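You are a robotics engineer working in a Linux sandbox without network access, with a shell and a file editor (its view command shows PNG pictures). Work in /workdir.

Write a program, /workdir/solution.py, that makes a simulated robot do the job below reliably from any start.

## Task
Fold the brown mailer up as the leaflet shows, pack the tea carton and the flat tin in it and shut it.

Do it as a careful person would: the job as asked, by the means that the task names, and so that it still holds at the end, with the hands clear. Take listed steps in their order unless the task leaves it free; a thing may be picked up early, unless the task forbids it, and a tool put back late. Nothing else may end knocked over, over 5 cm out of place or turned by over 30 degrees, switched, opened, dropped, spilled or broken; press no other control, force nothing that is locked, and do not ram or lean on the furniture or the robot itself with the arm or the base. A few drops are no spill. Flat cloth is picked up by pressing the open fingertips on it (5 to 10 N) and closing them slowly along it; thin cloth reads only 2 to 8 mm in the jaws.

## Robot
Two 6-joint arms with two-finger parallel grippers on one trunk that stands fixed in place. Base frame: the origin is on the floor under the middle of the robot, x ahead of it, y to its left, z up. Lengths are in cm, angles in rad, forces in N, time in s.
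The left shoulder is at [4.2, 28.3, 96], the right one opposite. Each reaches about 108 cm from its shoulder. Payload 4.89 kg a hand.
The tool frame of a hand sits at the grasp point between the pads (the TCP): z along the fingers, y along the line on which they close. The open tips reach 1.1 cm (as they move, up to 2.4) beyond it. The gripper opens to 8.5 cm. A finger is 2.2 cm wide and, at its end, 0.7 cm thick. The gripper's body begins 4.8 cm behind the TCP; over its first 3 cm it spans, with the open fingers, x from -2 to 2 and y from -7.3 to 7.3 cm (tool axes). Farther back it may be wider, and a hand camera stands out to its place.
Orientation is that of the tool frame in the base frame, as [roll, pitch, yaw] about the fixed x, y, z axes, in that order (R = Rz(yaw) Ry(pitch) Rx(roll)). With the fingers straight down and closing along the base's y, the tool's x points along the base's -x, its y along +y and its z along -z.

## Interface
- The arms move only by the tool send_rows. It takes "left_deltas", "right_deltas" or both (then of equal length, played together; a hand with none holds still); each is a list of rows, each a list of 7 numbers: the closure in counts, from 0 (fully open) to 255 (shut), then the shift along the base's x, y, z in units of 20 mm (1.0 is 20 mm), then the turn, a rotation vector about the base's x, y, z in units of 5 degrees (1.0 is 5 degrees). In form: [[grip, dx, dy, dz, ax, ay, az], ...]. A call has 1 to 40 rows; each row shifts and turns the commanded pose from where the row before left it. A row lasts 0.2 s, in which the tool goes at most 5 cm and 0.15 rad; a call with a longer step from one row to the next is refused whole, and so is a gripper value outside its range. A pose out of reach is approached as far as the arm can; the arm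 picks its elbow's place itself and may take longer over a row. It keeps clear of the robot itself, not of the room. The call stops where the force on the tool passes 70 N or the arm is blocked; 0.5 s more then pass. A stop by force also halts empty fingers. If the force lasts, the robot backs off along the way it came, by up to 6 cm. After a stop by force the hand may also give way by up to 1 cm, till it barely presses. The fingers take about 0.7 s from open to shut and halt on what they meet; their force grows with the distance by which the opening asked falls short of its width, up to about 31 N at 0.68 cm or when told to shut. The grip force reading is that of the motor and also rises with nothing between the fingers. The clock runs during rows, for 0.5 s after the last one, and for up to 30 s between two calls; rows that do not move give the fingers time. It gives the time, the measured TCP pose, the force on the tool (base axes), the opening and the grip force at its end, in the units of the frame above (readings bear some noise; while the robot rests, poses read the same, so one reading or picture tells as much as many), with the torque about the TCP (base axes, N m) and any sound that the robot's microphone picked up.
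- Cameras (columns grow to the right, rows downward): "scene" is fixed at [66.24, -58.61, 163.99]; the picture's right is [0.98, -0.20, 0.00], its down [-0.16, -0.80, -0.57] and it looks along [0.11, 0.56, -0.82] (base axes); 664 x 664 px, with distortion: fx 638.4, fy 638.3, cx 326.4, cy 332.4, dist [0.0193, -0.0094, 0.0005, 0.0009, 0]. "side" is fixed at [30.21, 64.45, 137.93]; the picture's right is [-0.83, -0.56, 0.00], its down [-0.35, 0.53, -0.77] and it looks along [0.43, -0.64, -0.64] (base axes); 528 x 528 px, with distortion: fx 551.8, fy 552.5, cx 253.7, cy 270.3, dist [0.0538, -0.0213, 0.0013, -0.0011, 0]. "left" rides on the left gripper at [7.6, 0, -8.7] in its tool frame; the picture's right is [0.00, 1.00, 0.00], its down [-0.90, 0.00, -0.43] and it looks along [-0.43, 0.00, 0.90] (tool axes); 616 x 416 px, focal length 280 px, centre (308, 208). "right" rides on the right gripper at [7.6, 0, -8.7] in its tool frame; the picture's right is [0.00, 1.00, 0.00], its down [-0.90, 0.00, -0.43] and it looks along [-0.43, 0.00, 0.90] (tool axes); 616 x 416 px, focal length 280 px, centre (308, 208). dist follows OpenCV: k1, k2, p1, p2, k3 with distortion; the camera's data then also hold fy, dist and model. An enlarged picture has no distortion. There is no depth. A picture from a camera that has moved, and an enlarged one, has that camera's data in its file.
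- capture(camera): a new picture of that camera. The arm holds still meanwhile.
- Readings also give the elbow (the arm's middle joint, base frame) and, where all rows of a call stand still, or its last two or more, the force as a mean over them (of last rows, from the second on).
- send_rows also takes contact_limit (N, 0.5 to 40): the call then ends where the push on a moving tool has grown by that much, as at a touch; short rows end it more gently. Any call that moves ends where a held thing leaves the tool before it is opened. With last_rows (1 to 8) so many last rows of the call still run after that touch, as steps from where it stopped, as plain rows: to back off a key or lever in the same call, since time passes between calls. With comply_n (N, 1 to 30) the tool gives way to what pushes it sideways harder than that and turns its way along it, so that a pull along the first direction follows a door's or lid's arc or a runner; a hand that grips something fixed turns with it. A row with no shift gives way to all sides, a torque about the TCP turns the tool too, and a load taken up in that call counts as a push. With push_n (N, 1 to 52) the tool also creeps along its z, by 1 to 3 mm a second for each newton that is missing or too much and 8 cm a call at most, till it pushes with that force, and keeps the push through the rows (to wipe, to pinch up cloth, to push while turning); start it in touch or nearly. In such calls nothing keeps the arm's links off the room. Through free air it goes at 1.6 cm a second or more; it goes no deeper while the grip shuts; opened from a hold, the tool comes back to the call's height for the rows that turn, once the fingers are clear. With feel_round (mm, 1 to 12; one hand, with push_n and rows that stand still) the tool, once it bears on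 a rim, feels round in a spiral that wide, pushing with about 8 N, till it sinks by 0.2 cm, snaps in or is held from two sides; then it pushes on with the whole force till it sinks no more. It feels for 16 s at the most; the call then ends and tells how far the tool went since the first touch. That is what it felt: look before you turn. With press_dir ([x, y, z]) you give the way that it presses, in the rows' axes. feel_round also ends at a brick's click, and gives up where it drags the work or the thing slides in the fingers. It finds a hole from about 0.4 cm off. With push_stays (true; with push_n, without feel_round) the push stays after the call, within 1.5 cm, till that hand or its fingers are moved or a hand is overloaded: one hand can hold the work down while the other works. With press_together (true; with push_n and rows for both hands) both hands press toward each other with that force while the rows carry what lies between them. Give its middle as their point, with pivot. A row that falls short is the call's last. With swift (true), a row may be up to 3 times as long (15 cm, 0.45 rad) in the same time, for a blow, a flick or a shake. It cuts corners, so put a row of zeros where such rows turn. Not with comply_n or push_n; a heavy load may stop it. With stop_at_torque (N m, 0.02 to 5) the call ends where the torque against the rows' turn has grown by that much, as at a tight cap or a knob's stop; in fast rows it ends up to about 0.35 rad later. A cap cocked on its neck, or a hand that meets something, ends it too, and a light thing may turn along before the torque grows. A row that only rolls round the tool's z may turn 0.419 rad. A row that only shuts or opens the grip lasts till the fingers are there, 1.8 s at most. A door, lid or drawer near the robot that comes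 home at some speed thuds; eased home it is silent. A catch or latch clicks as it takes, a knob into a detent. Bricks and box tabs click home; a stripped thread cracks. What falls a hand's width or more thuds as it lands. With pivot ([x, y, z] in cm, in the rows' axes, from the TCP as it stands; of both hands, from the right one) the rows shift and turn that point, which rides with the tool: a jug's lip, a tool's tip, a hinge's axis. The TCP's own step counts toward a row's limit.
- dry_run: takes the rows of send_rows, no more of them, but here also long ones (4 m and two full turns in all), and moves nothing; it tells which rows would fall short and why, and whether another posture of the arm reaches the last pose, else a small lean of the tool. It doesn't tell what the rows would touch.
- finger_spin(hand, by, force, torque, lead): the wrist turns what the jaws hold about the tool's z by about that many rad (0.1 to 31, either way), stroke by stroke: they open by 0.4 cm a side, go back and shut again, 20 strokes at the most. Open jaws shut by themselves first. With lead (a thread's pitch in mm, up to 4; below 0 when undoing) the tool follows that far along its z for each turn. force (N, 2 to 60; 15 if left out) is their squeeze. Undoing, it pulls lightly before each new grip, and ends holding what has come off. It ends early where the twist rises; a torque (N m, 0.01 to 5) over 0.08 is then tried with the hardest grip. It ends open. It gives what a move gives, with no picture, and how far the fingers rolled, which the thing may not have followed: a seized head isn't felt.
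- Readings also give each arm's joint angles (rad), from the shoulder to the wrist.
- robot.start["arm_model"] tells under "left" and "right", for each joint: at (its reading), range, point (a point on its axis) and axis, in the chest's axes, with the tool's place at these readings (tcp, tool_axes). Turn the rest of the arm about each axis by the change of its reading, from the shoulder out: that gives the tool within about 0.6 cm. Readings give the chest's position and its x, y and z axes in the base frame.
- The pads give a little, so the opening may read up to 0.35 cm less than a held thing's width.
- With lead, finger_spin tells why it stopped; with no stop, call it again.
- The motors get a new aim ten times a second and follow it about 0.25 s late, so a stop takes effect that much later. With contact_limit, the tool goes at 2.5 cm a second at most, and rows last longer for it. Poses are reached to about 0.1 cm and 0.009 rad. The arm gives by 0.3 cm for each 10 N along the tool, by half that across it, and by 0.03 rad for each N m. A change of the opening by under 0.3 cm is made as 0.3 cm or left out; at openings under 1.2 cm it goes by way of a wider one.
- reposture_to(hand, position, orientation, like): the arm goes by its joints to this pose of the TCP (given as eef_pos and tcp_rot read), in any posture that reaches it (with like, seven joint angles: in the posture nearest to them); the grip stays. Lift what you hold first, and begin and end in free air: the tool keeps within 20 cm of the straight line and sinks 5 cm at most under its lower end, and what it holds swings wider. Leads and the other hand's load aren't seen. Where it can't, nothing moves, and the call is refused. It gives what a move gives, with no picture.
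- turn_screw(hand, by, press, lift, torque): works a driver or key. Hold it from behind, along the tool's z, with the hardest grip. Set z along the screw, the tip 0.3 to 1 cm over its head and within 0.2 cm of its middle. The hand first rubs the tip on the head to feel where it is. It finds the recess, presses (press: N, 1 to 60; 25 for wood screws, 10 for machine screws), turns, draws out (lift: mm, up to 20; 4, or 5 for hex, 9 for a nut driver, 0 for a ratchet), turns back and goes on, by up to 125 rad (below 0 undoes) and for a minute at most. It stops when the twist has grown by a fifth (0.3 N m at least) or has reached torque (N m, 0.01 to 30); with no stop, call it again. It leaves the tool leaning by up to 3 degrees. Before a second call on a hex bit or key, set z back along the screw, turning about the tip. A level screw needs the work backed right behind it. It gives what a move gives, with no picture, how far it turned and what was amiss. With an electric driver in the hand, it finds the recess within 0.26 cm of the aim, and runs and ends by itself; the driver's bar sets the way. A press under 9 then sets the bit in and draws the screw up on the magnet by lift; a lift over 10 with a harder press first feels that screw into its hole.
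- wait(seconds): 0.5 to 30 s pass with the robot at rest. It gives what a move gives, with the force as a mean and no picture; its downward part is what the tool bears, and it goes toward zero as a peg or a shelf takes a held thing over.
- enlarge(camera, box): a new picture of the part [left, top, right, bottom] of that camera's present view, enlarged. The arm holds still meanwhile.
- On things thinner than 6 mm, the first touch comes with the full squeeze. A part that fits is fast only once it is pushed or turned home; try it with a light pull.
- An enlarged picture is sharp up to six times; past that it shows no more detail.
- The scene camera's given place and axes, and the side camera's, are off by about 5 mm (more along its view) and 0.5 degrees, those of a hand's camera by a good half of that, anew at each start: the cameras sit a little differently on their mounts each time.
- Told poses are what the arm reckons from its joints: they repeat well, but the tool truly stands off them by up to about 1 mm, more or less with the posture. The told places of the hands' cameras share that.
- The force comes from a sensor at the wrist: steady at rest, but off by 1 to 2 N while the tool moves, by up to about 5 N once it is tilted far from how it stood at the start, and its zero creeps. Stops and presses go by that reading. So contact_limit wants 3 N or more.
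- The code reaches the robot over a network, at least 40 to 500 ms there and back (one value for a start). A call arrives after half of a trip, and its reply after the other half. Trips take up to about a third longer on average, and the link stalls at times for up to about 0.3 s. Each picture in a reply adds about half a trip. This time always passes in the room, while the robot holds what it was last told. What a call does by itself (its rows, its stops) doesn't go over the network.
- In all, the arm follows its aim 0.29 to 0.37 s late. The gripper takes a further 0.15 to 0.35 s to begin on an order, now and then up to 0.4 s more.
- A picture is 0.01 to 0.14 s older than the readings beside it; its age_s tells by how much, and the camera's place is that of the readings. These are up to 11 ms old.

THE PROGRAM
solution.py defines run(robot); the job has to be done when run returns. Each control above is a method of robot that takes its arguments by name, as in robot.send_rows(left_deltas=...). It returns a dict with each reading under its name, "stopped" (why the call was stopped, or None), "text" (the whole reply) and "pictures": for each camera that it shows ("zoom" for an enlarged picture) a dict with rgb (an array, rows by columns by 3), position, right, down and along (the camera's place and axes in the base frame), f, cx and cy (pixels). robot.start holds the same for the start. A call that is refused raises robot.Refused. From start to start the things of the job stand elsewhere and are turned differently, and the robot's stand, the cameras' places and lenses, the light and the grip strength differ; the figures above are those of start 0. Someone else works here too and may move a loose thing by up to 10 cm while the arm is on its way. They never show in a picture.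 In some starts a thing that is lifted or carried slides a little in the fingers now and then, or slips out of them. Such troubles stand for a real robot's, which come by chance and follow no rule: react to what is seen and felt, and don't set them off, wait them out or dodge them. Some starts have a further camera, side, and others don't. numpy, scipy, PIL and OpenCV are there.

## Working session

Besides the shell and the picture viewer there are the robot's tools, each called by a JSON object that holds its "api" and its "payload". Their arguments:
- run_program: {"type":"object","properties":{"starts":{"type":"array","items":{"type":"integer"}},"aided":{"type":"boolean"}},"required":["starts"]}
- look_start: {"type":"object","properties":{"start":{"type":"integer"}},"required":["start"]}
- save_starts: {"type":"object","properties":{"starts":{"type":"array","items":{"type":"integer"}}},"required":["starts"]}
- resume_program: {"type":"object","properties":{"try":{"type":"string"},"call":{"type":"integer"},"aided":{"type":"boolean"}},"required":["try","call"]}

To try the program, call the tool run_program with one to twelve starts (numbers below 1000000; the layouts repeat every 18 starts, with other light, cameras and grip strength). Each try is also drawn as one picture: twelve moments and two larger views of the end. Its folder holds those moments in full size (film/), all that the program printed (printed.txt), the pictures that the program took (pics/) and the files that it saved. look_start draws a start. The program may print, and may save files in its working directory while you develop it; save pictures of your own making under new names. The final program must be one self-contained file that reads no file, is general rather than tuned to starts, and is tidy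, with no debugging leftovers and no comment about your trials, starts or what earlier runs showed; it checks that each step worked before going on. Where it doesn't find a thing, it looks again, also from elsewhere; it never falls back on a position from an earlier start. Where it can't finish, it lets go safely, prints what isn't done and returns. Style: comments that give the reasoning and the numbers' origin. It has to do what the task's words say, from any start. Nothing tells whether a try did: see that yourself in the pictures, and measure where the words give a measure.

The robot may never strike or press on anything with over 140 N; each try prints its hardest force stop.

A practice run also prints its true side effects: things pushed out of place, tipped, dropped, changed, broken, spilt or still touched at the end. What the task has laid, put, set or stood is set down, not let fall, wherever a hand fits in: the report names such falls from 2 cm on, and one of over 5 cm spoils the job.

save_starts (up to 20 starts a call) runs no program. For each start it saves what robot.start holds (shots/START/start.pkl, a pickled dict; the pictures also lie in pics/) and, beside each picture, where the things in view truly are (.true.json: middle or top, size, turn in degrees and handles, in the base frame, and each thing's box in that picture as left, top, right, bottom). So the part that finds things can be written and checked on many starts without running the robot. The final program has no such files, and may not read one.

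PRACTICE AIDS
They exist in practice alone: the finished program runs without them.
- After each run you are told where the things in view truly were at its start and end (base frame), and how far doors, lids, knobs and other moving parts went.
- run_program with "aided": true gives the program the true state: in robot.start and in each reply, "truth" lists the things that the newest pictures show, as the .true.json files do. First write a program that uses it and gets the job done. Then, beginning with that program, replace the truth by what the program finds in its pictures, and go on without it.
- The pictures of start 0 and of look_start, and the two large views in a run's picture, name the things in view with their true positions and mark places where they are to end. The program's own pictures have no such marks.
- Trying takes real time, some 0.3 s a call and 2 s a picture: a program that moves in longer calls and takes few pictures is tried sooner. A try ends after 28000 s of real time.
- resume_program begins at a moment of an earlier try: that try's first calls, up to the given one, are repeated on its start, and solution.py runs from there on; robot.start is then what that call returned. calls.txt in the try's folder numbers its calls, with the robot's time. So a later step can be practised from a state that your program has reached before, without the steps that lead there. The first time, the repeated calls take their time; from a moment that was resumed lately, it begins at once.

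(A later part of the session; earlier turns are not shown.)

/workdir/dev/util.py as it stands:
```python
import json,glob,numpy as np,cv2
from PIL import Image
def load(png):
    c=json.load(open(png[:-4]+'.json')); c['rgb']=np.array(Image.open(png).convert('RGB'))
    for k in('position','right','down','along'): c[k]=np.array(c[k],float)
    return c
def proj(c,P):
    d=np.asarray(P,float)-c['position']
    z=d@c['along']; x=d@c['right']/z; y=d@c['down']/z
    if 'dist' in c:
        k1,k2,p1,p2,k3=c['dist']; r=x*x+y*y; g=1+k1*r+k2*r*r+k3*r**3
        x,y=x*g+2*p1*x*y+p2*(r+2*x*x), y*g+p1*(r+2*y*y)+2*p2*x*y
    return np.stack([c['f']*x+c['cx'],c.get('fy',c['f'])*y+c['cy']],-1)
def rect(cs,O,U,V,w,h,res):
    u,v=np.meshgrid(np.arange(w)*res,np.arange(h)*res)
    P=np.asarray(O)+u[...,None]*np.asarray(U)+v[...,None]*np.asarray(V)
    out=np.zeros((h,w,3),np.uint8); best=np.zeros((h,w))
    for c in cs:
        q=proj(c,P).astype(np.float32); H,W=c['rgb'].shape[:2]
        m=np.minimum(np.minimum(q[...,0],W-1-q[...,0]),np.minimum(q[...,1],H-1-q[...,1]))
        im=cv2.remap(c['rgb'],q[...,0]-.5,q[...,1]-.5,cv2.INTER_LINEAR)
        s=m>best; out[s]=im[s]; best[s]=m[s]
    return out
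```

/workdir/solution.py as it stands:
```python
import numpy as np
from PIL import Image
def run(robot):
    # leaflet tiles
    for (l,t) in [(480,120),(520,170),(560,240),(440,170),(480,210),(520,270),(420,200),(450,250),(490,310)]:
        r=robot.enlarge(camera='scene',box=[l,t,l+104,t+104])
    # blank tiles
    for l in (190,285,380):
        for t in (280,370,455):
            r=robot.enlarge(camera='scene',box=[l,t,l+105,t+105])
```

View /workdir/pics/tops.png

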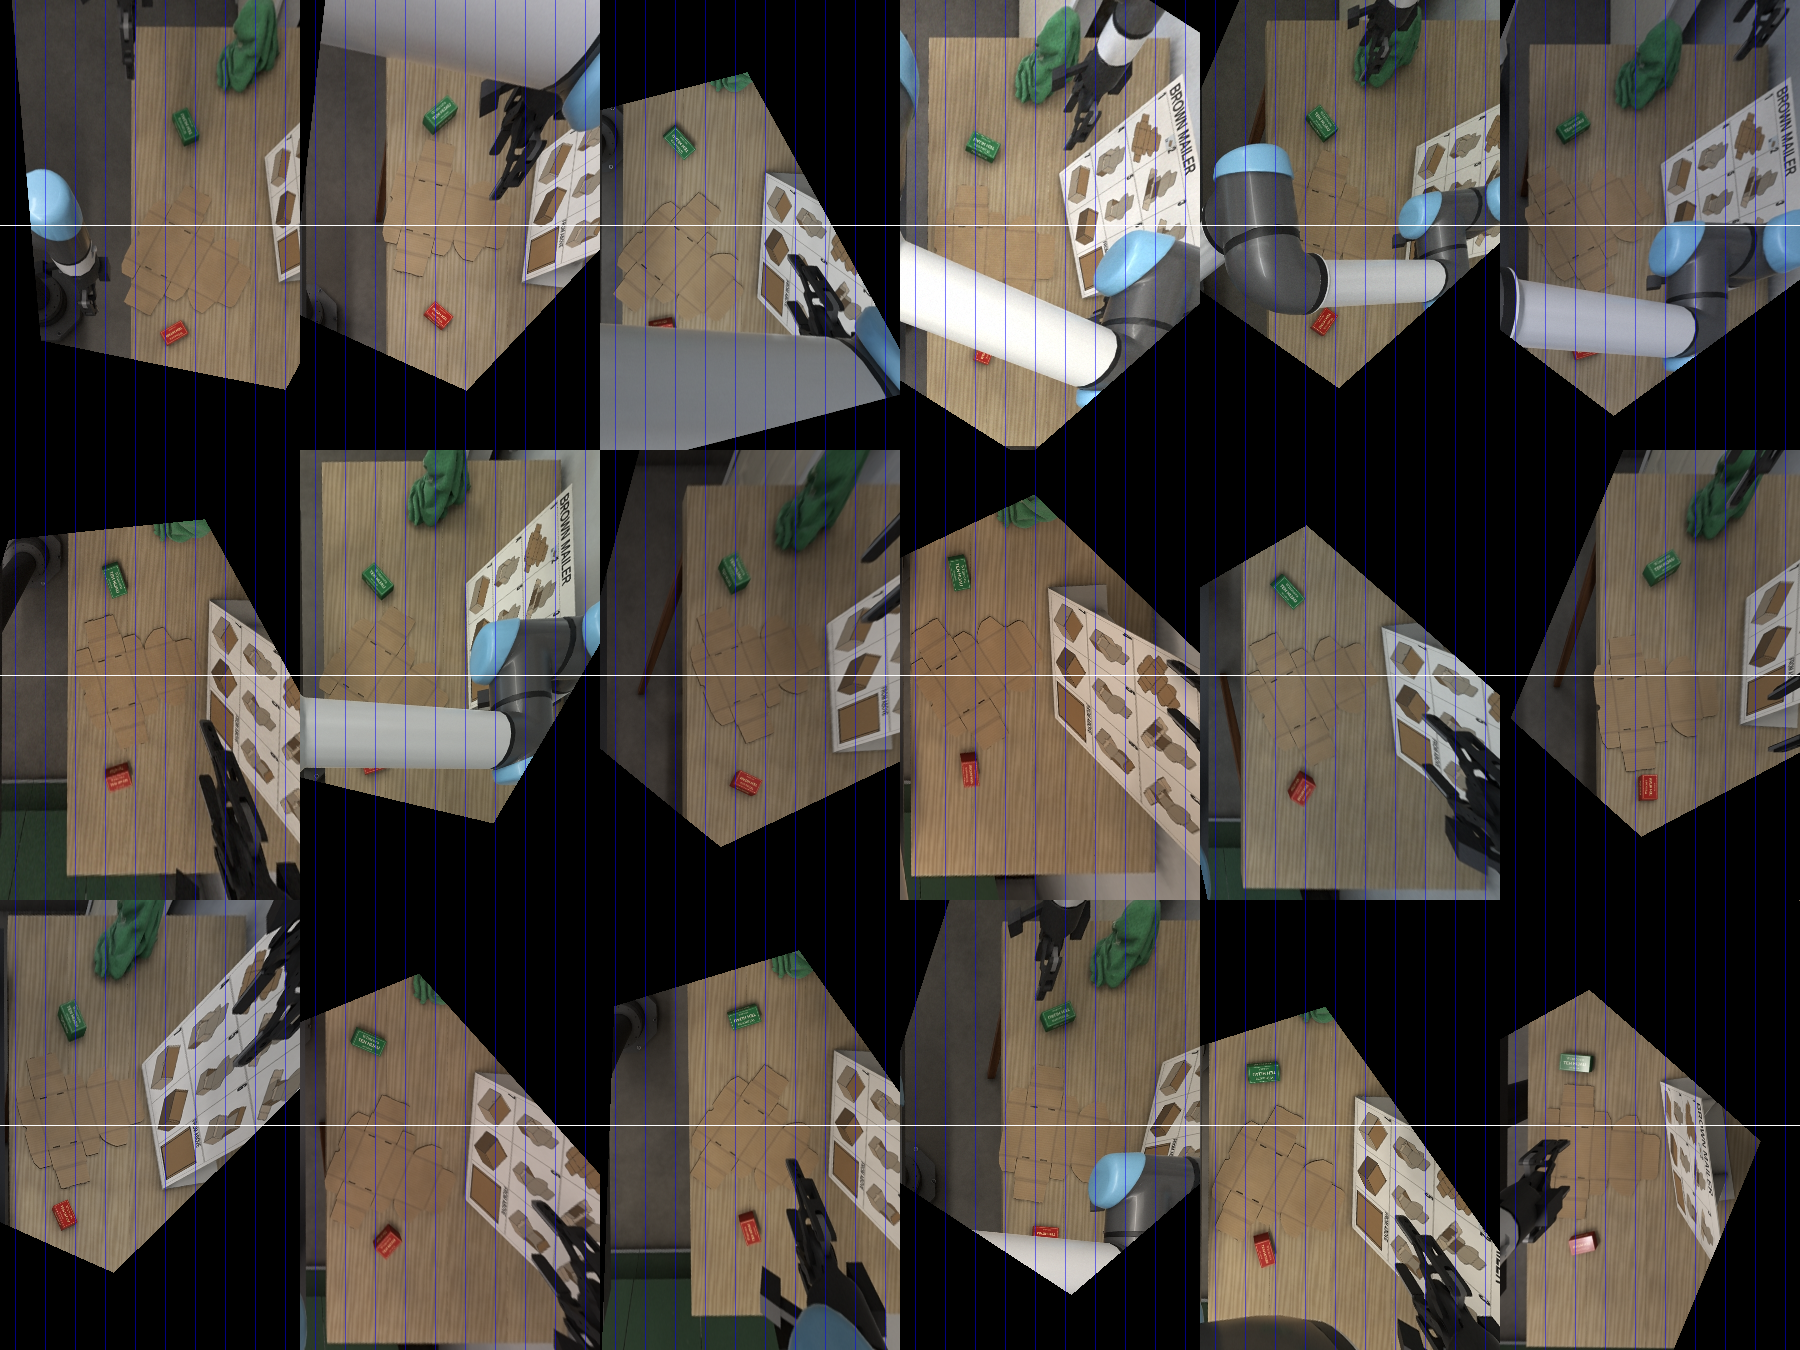

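```bash
cd /workdir; cat > dev/lib0.py <<'E'
import time, json, pickle
import numpy as np, cv2
from scipy.spatial.transform import Rotation as Rot
np.set_printoptions(precision=2,suppress=True,linewidth=200)
H=('left','right')
def unit(v): v=np.asarray(v,float); return v/np.linalg.norm(v)
def frame(z,y=None,x=None):
    z=unit(z)
    if y is not None:
        y=unit(np.asarray(y,float)-z*np.dot(y,z)); x=np.cross(y,z)
    else:
        x=unit(np.asarray(x,float)-z*np.dot(x,z)); y=np.cross(z,x)
    return np.c_[x,y,z]
def rot(axis,deg): return Rot.from_rotvec(unit(axis)*np.radians(deg)).as_matrix()
class Rig:
    def __init__(s,robot):
        s.robot=robot; s.r=robot.start; s.truth={}; s.note(robot.start)
        s.grip={h:(0 if s.r[h+'_width']>8.3 else 255 if s.r[h+'_width']<0.5 else int(255*(1-s.r[h+'_width']/8.5))) for h in H}
        s.cmd={h:s.pose(h) for h in H}; s.n=0
    def note(s,r):
        if 'left_eef_pos' in r: s.r=r
        s.now={t['name'].replace('brown mailer ',''):t for t in r.get('truth',[])}
        s.truth.update(s.now)
    def pose(s,h): return np.array(s.r[h+'_eef_pos']),Rot.from_euler('xyz',s.r[h+'_tcp_rot']).as_matrix()
    def force(s,h): return np.array(s.r[h+'_force'])
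    def sync(s,h=None):
        for k in ([h] if h else H): s.cmd[k]=s.pose(k)
    def go(s,left=None,right=None,v=3.0,w=0.12,hold=0,**kw):
        """paths: lists of (p,R[,grip]); equal length or None"""
        paths={h:p for h,p in zip(H,(left,right)) if p is not None}
        paths={h:([p] if isinstance(p,tuple) else p) for h,p in paths.items()}
        N=max(len(p) for p in paths.values())
        rows={h:[] for h in paths}; cur={h:s.cmd[h] for h in paths}
        for i in range(N):
            d={}; n=1
            for h,p in paths.items():
                t=p[min(i,len(p)-1)]
                if len(t)>2 and t[2] is not None: s.grip[h]=t[2]
                P=cur[h][0] if t[0] is None else np.asarray(t[0],float); R=cur[h][1] if t[1] is None else t[1]
                dp=P-cur[h][0]; dr=Rot.from_matrix(R@cur[h][1].T).as_rotvec()
                d[h]=(dp,dr); cur[h]=(P,R)
                n=max(n,int(np.ceil(np.linalg.norm(dp)/v-1e-6)),int(np.ceil(np.linalg.norm(dr)/w-1e-6)))
            for h in paths:
                rows[h]+=[[int(s.grip[h]),*map(float,d[h][0]/n/2),*map(float,np.degrees(d[h][1])/n/5)]]*n
        for h in paths: rows[h]+=[[int(s.grip[h]),0,0,0,0,0,0]]*hold
        M=len(rows[h])
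        for a in range(0,M,40):
            r=s.robot.send_rows(**{h+'_deltas':rows[h][a:a+40] for h in paths},**kw); s.note(r); s.n+=1
            if r['stopped']:
                print('STOP',r['stopped'])
                for h in paths: s.sync(h)
                return r
        s.cmd.update(cur)
        if 'push_n' in kw:
            for h in paths: s.sync(h)
        return r
    def snap(s,cam,P=None,rad=20):
        if P is None: r=s.robot.capture(camera=cam); s.note(r); return r['pictures'][cam]
        c=s.robot.start['pictures'].get(cam) if 'pictures' in s.robot.start else None
        if c is None or cam in H:
            c=s.__dict__.get('c_'+cam) if cam not in H else None
            c=c or s.snap(cam); s.__dict__['c_'+cam]=c
        d=np.asarray(P)-c['position']; z=d@c['along']; u=c['f']*(d@c['right'])/z+c['cx']; v=c['f']*(d@c['down'])/z+c['cy']; k=c['f']*rad/z
        hh,ww=c['rgb'].shape[:2]
        r=s.robot.enlarge(camera=cam,box=[int(max(0,u-k)),int(max(0,v-k)),int(min(ww,u+k)),int(min(hh,v+k))]); s.note(r); return r['pictures']['zoom']
    def angles(s):
        sh=lambda n:''.join(w[0] for w in n.split()).upper()
        return ' '.join(f"{sh(n)}={t['now']:.0f}" for n,t in sorted(s.now.items()) if 'now' in t and abs(t['now'])>=0.5)
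    def boxframe(s):
        T=s.truth; m=T['brown mailer']; a=np.radians(m['yaw']+90)
        if 'left outer wall' in s.now and 'right outer wall' in s.now:
            d=np.array(T['left outer wall']['pivot'])-T['right outer wall']['pivot']; a2=np.arctan2(-d[0],d[1]); a=(a+2*a2)/3 if abs(a-a2)<0.03 else a2
        O=np.array([*m['centre'][:2],74.0]); return O,rot([0,0,1],np.degrees(a))
E
cat > dev/e1.py <<'E'
def run(robot):
    g=Rig(robot); c=robot.start['pictures']['scene']
    t0=time.time()
    P=c['position']+c['along']*75
    g.go(right=([45,-60,100],None))
    out=[]
    for nm,R in (('x',frame(c['down'],x=-c['along'])),('y',frame(c['down'],x=-c['right']))):
        g.go(left=(P,R,0),hold=2); print(g.pose('left')[0]-P, g.r['left_joint angles'],time.time()-t0,g.r['clock'])
        for gr in (0,128,255):
            g.go(left=(None,None,gr),hold=4); print(gr,g.r['left_width'],g.r['left_finger_force'])
            out.append((g.pose('left'),g.snap('scene',P-R[:,2]*4,9),g.r['left_width']))
        out.append((g.pose('left'),g.snap('scene',P-R[:,2]*14,22),0))
    for gr in (0,30,60,90,120,150,180,200,210,220,230,240,250,255):
        g.go(left=(None,None,gr),hold=4); print(gr,g.r['left_width'],g.r['left_finger_force'])
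    pickle.dump(out,open('grip.pkl','wb'))
    print(time.time()-t0,g.r['clock'])
E
cat dev/lib0.py dev/e1.py > solution.py
```

```text
(no output)
```

{"api": "run_program", "payload": {"starts": [0]}}

```text
start 0: the program ran to its end; ended at 64 s after 31 calls; force stops 0; side effects: none; picture: runs/004_start0/film.png
truly, at the start (base frame, cm): brown mailer middle [70.8, -8.4, 74.1], turned -118.0 degrees; tea carton middle [76.5, 32.1, 75.0], turned 114.0 degrees; brown mailer inside top [71.2, -8.6, 74.3], turned -118.0 degrees; flat tin middle [72.8, -36.4, 74.9], turned -150.0 degrees; brown mailer right inner wall middle [61.9, -25.4, 74.1], turned to 0.0 degrees (shut 90.0, open 0.0); brown mailer right wall top middle [63.5, -22.4, 74.1], turned to 0.0 degrees (shut 90.0, open 0.0); brown mailer right outer wall middle [65.1, -19.3, 74.1], turned to -0.0 degrees (shut 90.0, open 0.0); brown mailer right front ear middle [58.0, -14.4, 74.1], turned to -0.0 degrees (shut 90.0, open 0.0); brown mailer left front ear middle [68.4, 5.5, 74.1], turned to -0.0 degrees (shut 90.0, open 0.0); brown mailer right back ear middle [73.2, -22.3, 74.1], turned to 0.0 degrees (shut 90.0, open 0.0); brown mailer left inner wall middle [79.7, 8.6, 74.1], turned to 0.0 degrees (shut 90.0, open 0.0); brown mailer left wall top middle [78.1, 5.5, 74.1], turned to 0.0 degrees (shut 90.0, open 0.0); brown mailer left outer wall middle [76.5, 2.4, 74.1], turned to -0.0 degrees (shut 90.0, open 0.0); brown mailer front wall middle [63.1, -4.4, 74.1], turned to 0.0 degrees (shut 90.0, open 0.0); brown mailer right lid wing middle [81.4, -25.5, 74.1], turned to 0.0 degrees (shut 90.0, open 0.0); brown mailer back wall middle [78.5, -12.4, 74.1], turned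 to -0.0 degrees (shut 90.0, open 0.0)
truly, at the end (base frame, cm): brown mailer middle [70.8, -8.4, 74.1], turned -118.0 degrees; tea carton middle [76.5, 32.1, 75.0], turned 114.0 degrees; brown mailer inside top [71.2, -8.6, 74.3], turned -118.0 degrees; flat tin middle [72.8, -36.4, 74.9], turned -150.0 degrees; brown mailer back wall middle [78.5, -12.4, 74.1], turned to -0.0 degrees (shut 90.0, open 0.0); brown mailer right back ear middle [73.2, -22.3, 74.1], turned to 0.0 degrees (shut 90.0, open 0.0); brown mailer right outer wall middle [65.1, -19.3, 74.1], turned to -0.0 degrees (shut 90.0, open 0.0); brown mailer right lid wing middle [81.4, -25.5, 74.1], turned to 0.0 degrees (shut 90.0, open 0.0); brown mailer lid middle [86.1, -16.4, 74.1], turned to -0.0 degrees (shut 90.0, open 0.0); brown mailer right wall top middle [63.5, -22.4, 74.1], turned to 0.0 degrees (shut 90.0, open 0.0); brown mailer right inner wall middle [61.9, -25.4, 74.1], turned to 0.0 degrees (shut 90.0, open 0.0); brown mailer left back ear middle [83.6, -2.5, 74.1], turned to 0.0 degrees (shut 90.0, open 0.0); brown mailer front wall middle [63.1, -4.4, 74.1], turned to 0.0 degrees (shut 90.0, open 0.0); brown mailer right front ear middle [58.0, -14.4, 74.1], turned to -0.0 degrees (shut 90.0, open 0.0); brown mailer left lid wing middle [90.9, -7.3, 74.1], turned to 0.0 degrees (shut 90.0, open 0.0); brown mailer left outer wall middle [76.5, 2.4, 74.1], turned to -0.0 degrees (shut 90.0, open 0.0)
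truly, parts that move: brown mailer right inner wall turns from 90 (shut) to 0 (open) degrees: 0 at the start, 0 to 0 on the way, 0 at the end; brown mailer right wall top turns from 90 (shut) to 0 (open) degrees: 0 at the start, 0 to 0 on the way, 0 at the end; brown mailer right outer wall turns from 90 (shut) to 0 (open) degrees: -0 at the start, -0 to -0 on the way, -0 at the end; brown mailer right front ear turns from 90 (shut) to 0 (open) degrees: -0 at the start, -0 to -0 on the way, -0 at the end; brown mailer left front ear turns from 90 (shut) to 0 (open) degrees: -0 at the start, -0 to -0 on the way, -0 at the end; brown mailer right back ear turns from 90 (shut) to 0 (open) degrees: 0 at the start, 0 to 0 on the way, 0 at the end; brown mailer left inner wall turns from 90 (shut) to 0 (open) degrees: 0 at the start, 0 to 0 on the way, 0 at the end; brown mailer left wall top turns from 90 (shut) to 0 (open) degrees: 0 at the start, 0 to 0 on the way, 0 at the end
[ 0.02  0.04 -0.01] [0.328, 0.895, 0.0, 0.878, 1.953, 0.623, 1.789] 9.935855388641357 7.2
0 8.51 0.0
128 4.29 0.0
255 0.0 23.6
[0.02 0.04 0.02] [0.328, 0.894, 0.0, 0.885, 1.969, 0.623, 0.227] 31.406855821609497 20.8
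0 8.51 0.0
128 4.19 0.1
255 0.0 25.2
0 8.51 0.0
30 7.52 0.0
60 6.53 0.1
90 5.51 0.1
120 4.52 0.1
150 3.53 0.1
180 2.51 0.1
200 1.85 0.1
210 1.55 0.0
220 1.16 0.0
230 0.89 0.0
240 0.56 0.0
250 0.23 0.1
255 0.0 24.7
107.05674338340759 63.5
```

```bash
cd /workdir; d=$(ls -d runs/* | tail -1); cat $d/printed.txt; ls $d
```

```text
[ 0.02  0.04 -0.01] [0.328, 0.895, 0.0, 0.878, 1.953, 0.623, 1.789] 9.935855388641357 7.2
0 8.51 0.0
128 4.29 0.0
255 0.0 23.6
[0.02 0.04 0.02] [0.328, 0.894, 0.0, 0.885, 1.969, 0.623, 0.227] 31.406855821609497 20.8
0 8.51 0.0
128 4.19 0.1
255 0.0 25.2
0 8.51 0.0
30 7.52 0.0
60 6.53 0.1
90 5.51 0.1
120 4.52 0.1
150 3.53 0.1
180 2.51 0.1
200 1.85 0.1
210 1.55 0.0
220 1.16 0.0
230 0.89 0.0
240 0.56 0.0
250 0.23 0.1
255 0.0 24.7
107.05674338340759 63.5
calls.txt
film
film.png
grip.pkl
pics
printed.txt
solution.py
```

```bash
cd /workdir; python3 - <<'E'
import sys,pickle; sys.path.insert(0,'/workdir/dev')
from util import *
out=pickle.load(open('runs/004_start0/grip.pkl','rb'))
W=Image.new('RGB',(4*450,2*450))
for i,((p,R),c,w) in enumerate(out):
    U=R[:,1] if i<4 else R[:,0]
    big=i%4==3
    res=0.1 if big else 0.04
    z0=-37 if big else -13
    O=p-U*225*res+R[:,2]*z0
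    im=rect([c],O,U,R[:,2],450,450,res)
    im=(255*(im/255.)**0.55).astype(np.uint8).copy()
    st=5 if big else 1
    for k in range(-40,41,st):
        x=int(round(225+k/res)); y=int(round((k-z0)/res))
        col=(255,0,0) if k==0 else (0,90,255)
        if 0<=x<450: im[::4,x]=col
        if 0<=y<450: im[y,::4]=col
    W.paste(Image.fromarray(im),((i%4)*450,(i//4)*450))
W.save('pics/grip.png')
E
```

```text
(no output)
```

View /workdir/pics/grip.png

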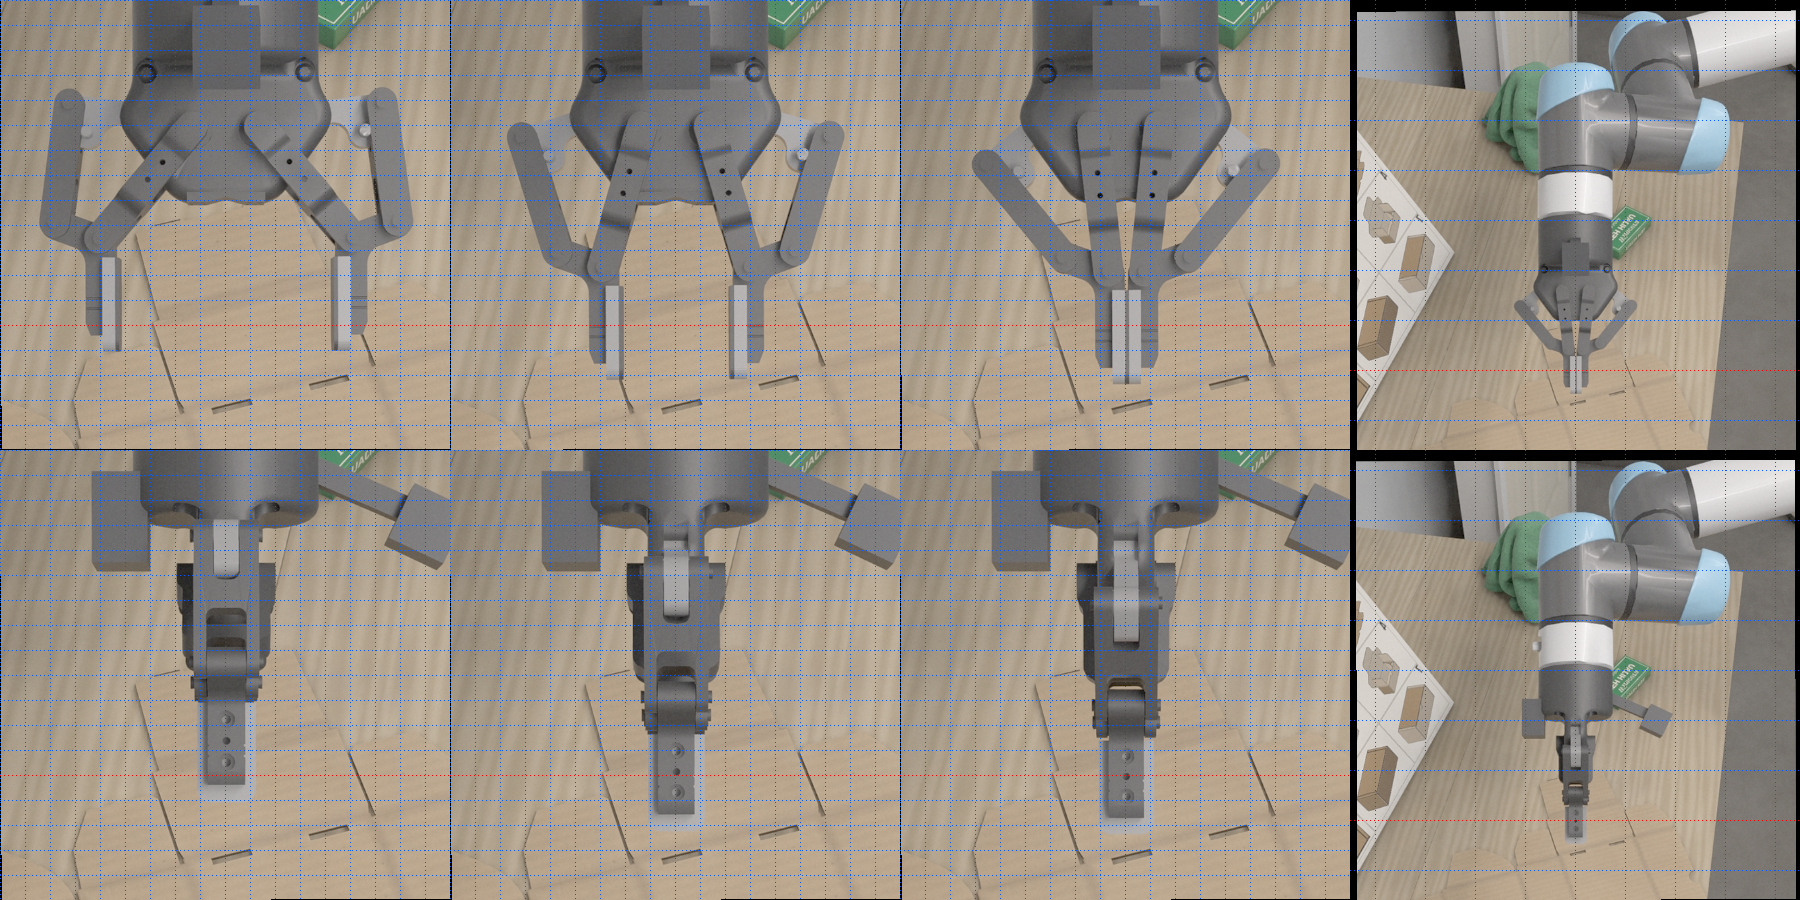

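```bash
cd /workdir; cat > dev/e2.py <<'E'
def run(robot):
    g=Rig(robot); O,B=g.boxframe(); t0=time.time()
    W=lambda p:O+B@np.asarray(p,float)
    D=frame([0,0,-1],y=[0,1,0])
    def at(p,R,t=(0,0,2.42)): return (W(p)-B@R@np.array(t),B@R)
    def loc(h,t=(0,0,2.42)):
        p,R=g.pose(h); return B.T@(p+R@np.array(t)-O)
    def rep(tag,h='right',t=(-1.1,0,2.42)): print(tag,loc(h,t),'F',B.T@g.force(h),'FL',B.T@g.force('left'),g.angles(),g.truth['brown mailer']['centre'],g.truth['brown mailer']['yaw'],g.truth['brown mailer']['tilt'])
    RL=rot([1,0,0],-30)@D
    g.go(left=at([3,4,20],RL)+(255,),right=at([-13.8,-4,20],D)+(255,))
    g.go(left=at([3,4,2],RL),right=at([-13.8,-4,1.5],D))
    g.go(left=at([3,4,0],RL),v=0.2,contact_limit=8); rep('hold','left',(0,0,2.42))
    g.go(left=(None,None),hold=3); rep('hold','left',(0,0,2.42))
    g.go(right=at([-13.8,-4,-0.5],D),v=0.15,contact_limit=3); rep('table')
    g.go(right=(None,None),hold=3); rep('table')
    g.go(left=(g.cmd['left'][0]-[0,0,0.2],None),hold=3); rep('hold','left',(0,0,2.42))
    T=(-1.1,0,2.42)
    z0=loc('right')[2]+0.03*abs(g.force('right')[2])+0.06
    g.go(right=at([-12.6,-4,z0],D,T),hold=3); rep('up')
    g.go(right=at([-11.3,-4,z0],D,T),v=0.08,contact_limit=3); rep('edge')
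    e=loc('right',T); L=-5.55-e[0]
    for a in (4,8,12,18,25,35,45):
        r=L-0.03-a*0.004
        g.go(right=at([-5.55-r*np.cos(np.radians(a)),-4,z0+r*np.sin(np.radians(a))],rot([0,1,0],-a*0.4)@D,T),v=0.3,hold=2); rep(a)
    g.snap('scene',W([-5,0,3]),15); g.snap('side',W([-5,0,3]),15)
    def pt(a,r):
        a=np.radians(a); return [-5.55-r*np.cos(a)-0.15*np.sin(a),-4,0.15+r*np.sin(a)-0.15*np.cos(a)]
    prev=45
    for top in (45,70,90,105,120,135):
        for a in list(range(prev,top,15))+[top]:
            R=rot([0,1,0],-min(25,a*0.5))@D
            g.go(right=at(pt(a,5.3),R,T),v=0.6,hold=3); rep(f'fold {a}')
        g.go(right=[at(pt(a,5.3),R,T) for a in range(top,max(top-70,15),-10)],v=0.6,hold=3); rep(f'release from {top}')
        prev=max(top-60,20)
    g.snap('scene',W([-5,0,3]),15); g.snap('side',W([-5,0,3]),15)
    g.note(robot.wait(seconds=10)); rep('waited')
    print(time.time()-t0)
E
cat dev/lib0.py dev/e2.py > solution.py
```

```text
(no output)
```

{"api": "run_program", "payload": {"starts": [6], "aided": true}}

```text
start 6: the program ran to its end; ended at 132 s after 57 calls; force stops 0; side effects: mailer is still touched; picture: runs/005_start6/film.png
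truly, at the start (base frame, cm): brown mailer middle [55.0, -3.1, 74.1], turned -74.0 degrees; tea carton middle [54.0, 31.9, 75.0], turned -70.0 degrees; brown mailer inside top [55.4, -3.0, 74.3], turned -74.0 degrees; flat tin middle [55.7, -34.0, 74.9], turned 18.0 degrees; brown mailer right inner wall middle [60.3, -21.5, 74.1], turned to 0.0 degrees (shut 90.0, open 0.0); brown mailer right wall top middle [59.4, -18.2, 74.1], turned to 0.0 degrees (shut 90.0, open 0.0); brown mailer right outer wall middle [58.4, -14.9, 74.1], turned to -0.0 degrees (shut 90.0, open 0.0); brown mailer left lid wing middle [68.7, 11.5, 74.1], turned to 0.0 degrees (shut 90.0, open 0.0); brown mailer right front ear middle [49.9, -16.3, 74.1], turned to -0.0 degrees (shut 90.0, open 0.0); brown mailer left back ear middle [60.1, 10.0, 74.1], turned to 0.0 degrees (shut 90.0, open 0.0); brown mailer right back ear middle [66.3, -11.5, 74.1], turned to 0.0 degrees (shut 90.0, open 0.0); brown mailer left inner wall middle [49.7, 15.3, 74.1], turned to 0.0 degrees (shut 90.0, open 0.0); brown mailer left wall top middle [50.6, 12.0, 74.1], turned to 0.0 degrees (shut 90.0, open 0.0); brown mailer left outer wall middle [51.6, 8.6, 74.1], turned to -0.0 degrees (shut 90.0, open 0.0); brown mailer lid middle [71.6, 1.7, 74.1], turned to -0.0 degrees (shut 90.0, open 0.0); brown mailer tuck flap middle [79.4, 3.9, 74.1], turned to -0.0 degrees (shut 90.0, open 0.0)
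truly, at the end (base frame, cm): brown mailer middle [55.1, -3.1, 74.1], turned -73.0 degrees; tea carton middle [54.0, 31.9, 75.0], turned -70.0 degrees; brown mailer inside top [55.5, -3.0, 74.3], turned -73.0 degrees; flat tin middle [55.7, -34.0, 74.9], turned 18.0 degrees; brown mailer front wall middle [46.8, -5.6, 74.2], turned to 0.0 degrees (shut 90.0, open 0.0); brown mailer left outer wall middle [51.6, 8.6, 74.1], turned to -0.0 degrees (shut 90.0, open 0.0); brown mailer back wall middle [63.5, -0.6, 74.1], turned to -0.0 degrees (shut 90.0, open 0.0); brown mailer left back ear middle [60.1, 10.1, 74.2], turned to 0.0 degrees (shut 90.0, open 0.0); brown mailer right front ear middle [50.1, -16.3, 74.2], turned to 0.0 degrees (shut 90.0, open 0.0); brown mailer left wall top middle [50.6, 12.0, 74.1], turned to -0.0 degrees (shut 90.0, open 0.0); brown mailer left front ear middle [43.7, 5.2, 74.2], turned to 0.0 degrees (shut 90.0, open 0.0); brown mailer right outer wall middle [58.6, -14.8, 74.1], turned to -0.0 degrees (shut 90.0, open 0.0); brown mailer left inner wall middle [49.7, 15.3, 74.1], turned to 0.0 degrees (shut 90.0, open 0.0); brown mailer left lid wing middle [68.7, 11.7, 74.2], turned to 0.0 degrees (shut 90.0, open 0.0); brown mailer lid middle [71.7, 1.8, 74.1], turned to 0.0 degrees (shut 90.0, open 0.0); brown mailer right wall top middle [59.6, -18.2, 74.1], turned to -0.0 degrees (shut 90.0, open 0.0)
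truly, parts that move: brown mailer right inner wall turns from 90 (shut) to 0 (open) degrees: 0 at the start, 0 to 0 on the way, 0 at the end; brown mailer right wall top turns from 90 (shut) to 0 (open) degrees: 0 at the start, 0 to 0 on the way, -0 at the end; brown mailer right outer wall turns from 90 (shut) to 0 (open) degrees: -0 at the start, -0 to -0 on the way, -0 at the end; brown mailer left lid wing turns from 90 (shut) to 0 (open) degrees: 0 at the start, 0 to 0 on the way, 0 at the end; brown mailer right front ear turns from 90 (shut) to 0 (open) degrees: -0 at the start, -0 to -0 on the way, 0 at the end; brown mailer left back ear turns from 90 (shut) to 0 (open) degrees: 0 at the start, 0 to 0 on the way, 0 at the end; brown mailer right back ear turns from 90 (shut) to 0 (open) degrees: 0 at the start, 0 to 0 on the way, 0 at the end; brown mailer left inner wall turns from 90 (shut) to 0 (open) degrees: 0 at the start, 0 to 0 on the way, 0 at the end
.1, -3.1, 74.1] -73.0 0
fold 90 [-5.71 -3.88  5.38] F [-0.21 -0.36 -0.8 ] FL [-0.08  0.44  2.8 ]  [55.1, -3.1, 74.1] -73.0 0
release from 90 [-10.26  -3.87   2.66] F [ 0.6 -0.8  0.5] FL [-0.21  0.37  2.8 ]  [55.1, -3.1, 74.1] -73.0 0
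fold 30 [-10.3   -3.86   2.61] F [-0.22 -0.77 -0.6 ] FL [-0.3  0.4  2.8]  [55.1, -3.1, 74.1] -73.0 0
fold 45 [-9.46 -3.84  3.76] F [-0.66 -0.12 -0.2 ] FL [-0.14  0.25  2.5 ]  [55.1, -3.1, 74.1] -73.0 0
fold 60 [-8.38 -3.92  4.6 ] F [-0.1 -0.7 -0.9] FL [-0.01  0.32  2.6 ]  [55.1, -3.1, 74.1] -73.0 0
fold 75 [-7.12 -3.83  5.21] F [ 0.05 -0.54 -0.6 ] FL [-0.58  0.17  2.7 ]  [55.1, -3.1, 74.1] -73.0 0
fold 90 [-5.73 -3.9   5.34] F [-0.28 -0.23 -0.5 ] FL [-0.4   0.43  2.8 ]  [55.1, -3.1, 74.1] -73.0 0
fold 105 [-4.38 -3.83  5.23] F [-0.17 -0.58 -1.1 ] FL [-0.4   0.43  2.6 ]  [55.1, -3.1, 74.1] -73.0 0
release from 105 [-9.47 -3.86  3.71] F [ 0.07 -0.85 -0.2 ] FL [-0.38  0.11  2.8 ]  [55.1, -3.1, 74.1] -73.0 0
fold 45 [-9.42 -3.88  3.77] F [-0.23 -0.45 -0.2 ] FL [-0.43  0.33  2.7 ]  [55.1, -3.1, 74.1] -73.0 0
fold 60 [-8.38 -3.85  4.61] F [ 0.04 -0.95  0.4 ] FL [-0.21  0.37  2.7 ]  [55.1, -3.1, 74.1] -73.0 0
fold 75 [-7.13 -3.84  5.2 ] F [-0.08 -0.29 -0.1 ] FL [-0.56  0.58  2.7 ]  [55.1, -3.1, 74.1] -73.0 0
fold 90 [-5.74 -3.87  5.41] F [-0.19 -0.67 -0.4 ] FL [-0.23  0.28  2.7 ]  [55.1, -3.1, 74.1] -73.0 0
fold 105 [-4.38 -3.81  5.17] F [-0.58 -0.56  0.  ] FL [-0.47  0.55  2.7 ]  [55.1, -3.1, 74.1] -73.0 0
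fold 120 [-3.11 -3.81  4.74] F [-0.14 -0.48 -0.1 ] FL [-0.36  0.21  2.7 ]  [55.1, -3.1, 74.1] -73.0 0
release from 120 [-8.39 -3.81  4.62] F [ 0.33 -0.3  -0.2 ] FL [-0.03  0.63  2.5 ]  [55.1, -3.1, 74.1] -73.0 0
fold 60 [-8.39 -3.81  4.63] F [ 0.4  -0.43 -0.2 ] FL [-0.43  0.33  2.4 ]  [55.1, -3.1, 74.1] -73.0 0
fold 75 [-7.14 -3.78  5.22] F [ 0.15 -0.56 -0.1 ] FL [-0.18  0.47  2.6 ]  [55.1, -3.1, 74.1] -73.0 0
fold 90 [-5.79 -3.77  5.36] F [ 0.04 -0.22 -0.1 ] FL [-0.3  0.4  2.5]  [55.1, -3.1, 74.1] -73.0 0
fold 105 [-4.42 -3.8   5.24] F [-0.47 -0.91 -0.7 ] FL [-0.44  0.65  2.3 ]  [55.1, -3.1, 74.1] -73.0 0
fold 120 [-3.13 -3.79  4.79] F [-0.52 -1.1  -0.3 ] FL [-0.32 -0.01  2.6 ]  [55.1, -3.1, 74.1] -73.0 0
fold 135 [-1.96 -3.76  3.94] F [ 0.29 -0.08 -0.2 ] FL [-0.55  0.26  2.2 ]  [55.1, -3.1, 74.1] -73.0 0
release from 135 [-7.17 -3.76  5.23] F [-0.14 -0.48 -0.6 ] FL [-0.18  0.47  2.5 ]  [55.1, -3.1, 74.1] -73.0 0
waited [-7.17 -3.76  5.22] F [-0.33 -0.43 -0.6 ] FL [-0.18  0.47  2.6 ]  [55.1, -3.1, 74.1] -73.0 0
523.7771830558777
```

```bash
cd /workdir; d=$(ls -d runs/* | tail -1); cat $d/printed.txt | head -30; ls $d/pics
```

```text
STOP stopped in row 10 (left hand): the force on the tool changed by as much as was asked; the commanded pose now lies on the row's line, as far along as the tool got
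hold [2.9  3.94 0.47] F [0.39 0.62 4.1 ] FL [0.39 0.62 4.1 ]  [55.0, -3.1, 74.1] -74.0 0
hold [2.9  3.94 0.47] F [0.51 0.69 4.  ] FL [0.51 0.69 4.  ]  [55.0, -3.1, 74.1] -74.0 0
STOP stopped in row 13 (right hand): the force on the tool changed by as much as was asked; the commanded pose now lies on the row's line, as far along as the tool got
table [-12.73  -3.96   0.01] F [-0.51 -0.69  0.1 ] FL [0.18 0.26 2.6 ]  [55.0, -3.1, 74.1] -74.0 0
table [-12.73  -3.96   0.01] F [-0.7  -0.63  0.  ] FL [0.51 0.69 2.5 ]  [55.0, -3.1, 74.1] -74.0 0
hold [2.9  3.95 0.45] F [-0.26  0.91  6.1 ] FL [-0.26  0.91  6.1 ]  [55.0, -3.1, 74.1] -74.0 0
up [-12.52  -3.97   0.  ] F [-0.98 -0.14  0.1 ] FL [-0.2  1.1  6.3]  [55.0, -3.1, 74.1] -74.0 0
STOP stopped in row 14 (right hand): the force on the tool changed by as much as was asked; the commanded pose now lies on the row's line, as far along as the tool got
edge [-11.7   -4.03   0.04] F [-0.66 -0.12 -1.2 ] FL [0.04 0.51 2.6 ]  [55.1, -3.1, 74.1] -73.0 0
4 [-11.67  -3.98   0.51] F [-0.56 -0.15 -0.4 ] FL [0.07 0.6  2.5 ]  [55.1, -3.1, 74.1] -73.0 0
8 [-11.64  -3.98   0.96] F [-0.19 -0.67 -0.6 ] FL [-0.12  0.66  2.6 ]  [55.1, -3.1, 74.1] -73.0 0
12 [-11.55  -4.     1.34] F [ 0.21 -0.37 -0.5 ] FL [0.04 0.51 2.6 ]  [55.1, -3.1, 74.1] -73.0 0
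18 [-11.41  -4.01   1.89] F [-0.43 -0.4  -0.9 ] FL [-0.14  0.25  2.7 ]  [55.1, -3.1, 74.1] -73.0 0
25 [-11.1   -3.96   2.59] F [-0.29 -0.65 -0.2 ] FL [-0.14  0.25  2.7 ]  [55.1, -3.1, 74.1] -73.0 0
35 [-10.5   -3.96   3.48] F [-0.41 -0.71  0.4 ] FL [0.04 0.51 2.5 ]  [55.1, -3.1, 74.1] -73.0 0
45 [-9.85 -3.94  4.25] F [-0.71 -0.31 -0.7 ] FL [-0.07  0.12  2.5 ]  [55.1, -3.1, 74.1] -73.0 0
fold 45 [-9.47 -3.95  3.77] F [-0.22 -0.77 -0.7 ] FL [-0.14  0.25  2.7 ]  [55.1, -3.1, 74.1] -73.0 0
release from 45 [-10.45  -3.99   2.26] F [-0.17 -1.3  -0.6 ] FL [-0.18  0.47  2.8 ]  [55.1, -3.1, 74.1] -73.0 0
fold 20 [-10.66  -3.98   1.86] F [-0.12 -0.8   0.  ] FL [0.01 0.41 2.7 ]  [55.1, -3.1, 74.1] -73.0 0
fold 35 [-10.08  -3.92   3.07] F [ 0.44 -0.65  0.  ] FL [-0.03  0.63  2.7 ]  [55.1, -3.1, 74.1] -73.0 0
fold 50 [-9.14 -3.97  4.16] F [-1.14 -0.71 -0.9 ] FL [-0.33  0.3   2.6 ]  [55.1, -3.1, 74.1] -73.0 0
fold 65 [-7.96 -3.96  4.84] F [-0.51  0.04  0.2 ] FL [-0.26  0.18  2.6 ]  [55.1, -3.1, 74.1] -73.0 0
fold 70 [-7.56 -3.91  5.07] F [-0.58 -1.29  0.  ] FL [-0.3  0.4  2.8]  [55.1, -3.1, 74.1] -73.0 0
release from 70 [-10.67  -3.91   1.83] F [-0.45 -0.49  0.4 ] FL [-0.43  0.33  2.6 ]  [55.1, -3.1, 74.1] -73.0 0
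fold 20 [-10.7   -3.92   1.82] F [-0.38  0.11 -0.3 ] FL [-0.41  0.74  2.6 ]  [55.1, -3.1, 74.1] -73.0 0
fold 35 [-10.03  -3.93   3.04] F [-0.04 -0.51 -0.2 ] FL [-0.26  0.18  2.7 ]  [55.1, -3.1, 74.1] -73.0 0
fold 50 [-9.11 -3.92  4.08] F [-0.22 -0.04  0.  ] FL [-0.14  0.25  2.8 ]  [55.1, -3.1, 74.1] -73.0 0
fold 65 [-7.95 -3.87  4.89] F [ 0.14 -0.98  0.2 ] FL [-0.29  0.81  2.7 ]  [55.1, -3.1, 74.1] -73.0 0
fold 80 [-6.68 -3.9   5.28] F [ 0.4  -0.43 -0.1 ] FL [-0.21  0.37  3.  ]  [55.1, -3.1, 74.1] -73.0 0
000_left.json
000_left.png
000_right.json
000_right.png
000_scene.json
000_scene.png
000_side.json
000_side.png
023_zoom.json
023_zoom.png
024_zoom.json
024_zoom.png
074_zoom.json
074_zoom.png
075_zoom.json
075_zoom.png
```

```bash
cd /workdir; cat > dev/e3.py <<'E'
def run(robot):
    g=Rig(robot); O,B=g.boxframe(); t0=time.time()
    W=lambda p:O+B@np.asarray(p,float)
    D=frame([0,0,-1],y=[0,1,0])
    def at(p,R,t=(0,0,2.42)): return (W(p)-B@R@np.array(t),B@R)
    def loc(h,t=(0,0,2.42)):
        p,R=g.pose(h); return B.T@(p+R@np.array(t)-O)
    def rep(tag,h='right',t=(-1.1,0,2.42)): print(f"{time.time()-t0:.0f}/{g.r['clock']:.0f}",tag,loc(h,t),'F',B.T@g.force(h),'FL',B.T@g.force('left'),g.angles(),g.truth['brown mailer']['centre'],g.truth['brown mailer']['yaw'],g.truth['brown mailer']['tilt'])
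    RL=rot([0,1,0],25)@D; TL=(-1.1,0,1.1); T=(-1.1,0,2.42)
    g.go(left=at([3,0,20],RL,TL)+(0,),right=at([-12.5,-3,20],D,T)+(255,),v=4.5); rep('a')
    g.go(left=at([3,0,0.8],RL,TL),right=at([-12.5,-3,0.6],D,T),v=4.5); rep('b')
    g.go(left=at([3,0,0.0],RL,TL),right=at([-12.5,-3,0.06],D,T),v=0.3,hold=2); rep('hold','left',TL)
    g.go(right=at([-11.55,-3,0.06],D,T),v=0.3,hold=2); rep('edge')
    z0=0.06
    for a in (3,8,16,30):
        r=6.0-a*0.004
        g.go(right=at([-5.55-r*np.cos(np.radians(a)),-3,z0+r*np.sin(np.radians(a))],rot([0,1,0],-a*0.6)@D,T),v=0.3,hold=2); rep(a)
    if 'front wall' in g.now and g.now['front wall']['now']<5: return
    def pt(a,r):
        a=np.radians(a); return [-5.55-r*np.cos(a)-0.15*np.sin(a),-3,0.15+r*np.sin(a)-0.15*np.cos(a)]
    P=lambda a:at(pt(a,5.3),rot([0,1,0],-min(25,a*0.6))@D,T)
    prev=30
    for top in (45,90,110,130):
        g.go(right=[P(a) for a in list(range(prev,top,10))+[top]],v=1,hold=4); rep(f'fold {top}')
        prev=max(top-60,15)
        g.go(right=[P(a) for a in list(range(top,prev,-10))+[prev]],v=1,hold=3); rep(f'release from {top}')
    g.snap('scene',W([-5,0,3]),15); rep('snap')
    g.note(robot.wait(seconds=5)); rep('waited')
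E
cat dev/lib0.py dev/e3.py > solution.py
```

```text
(no output)
```

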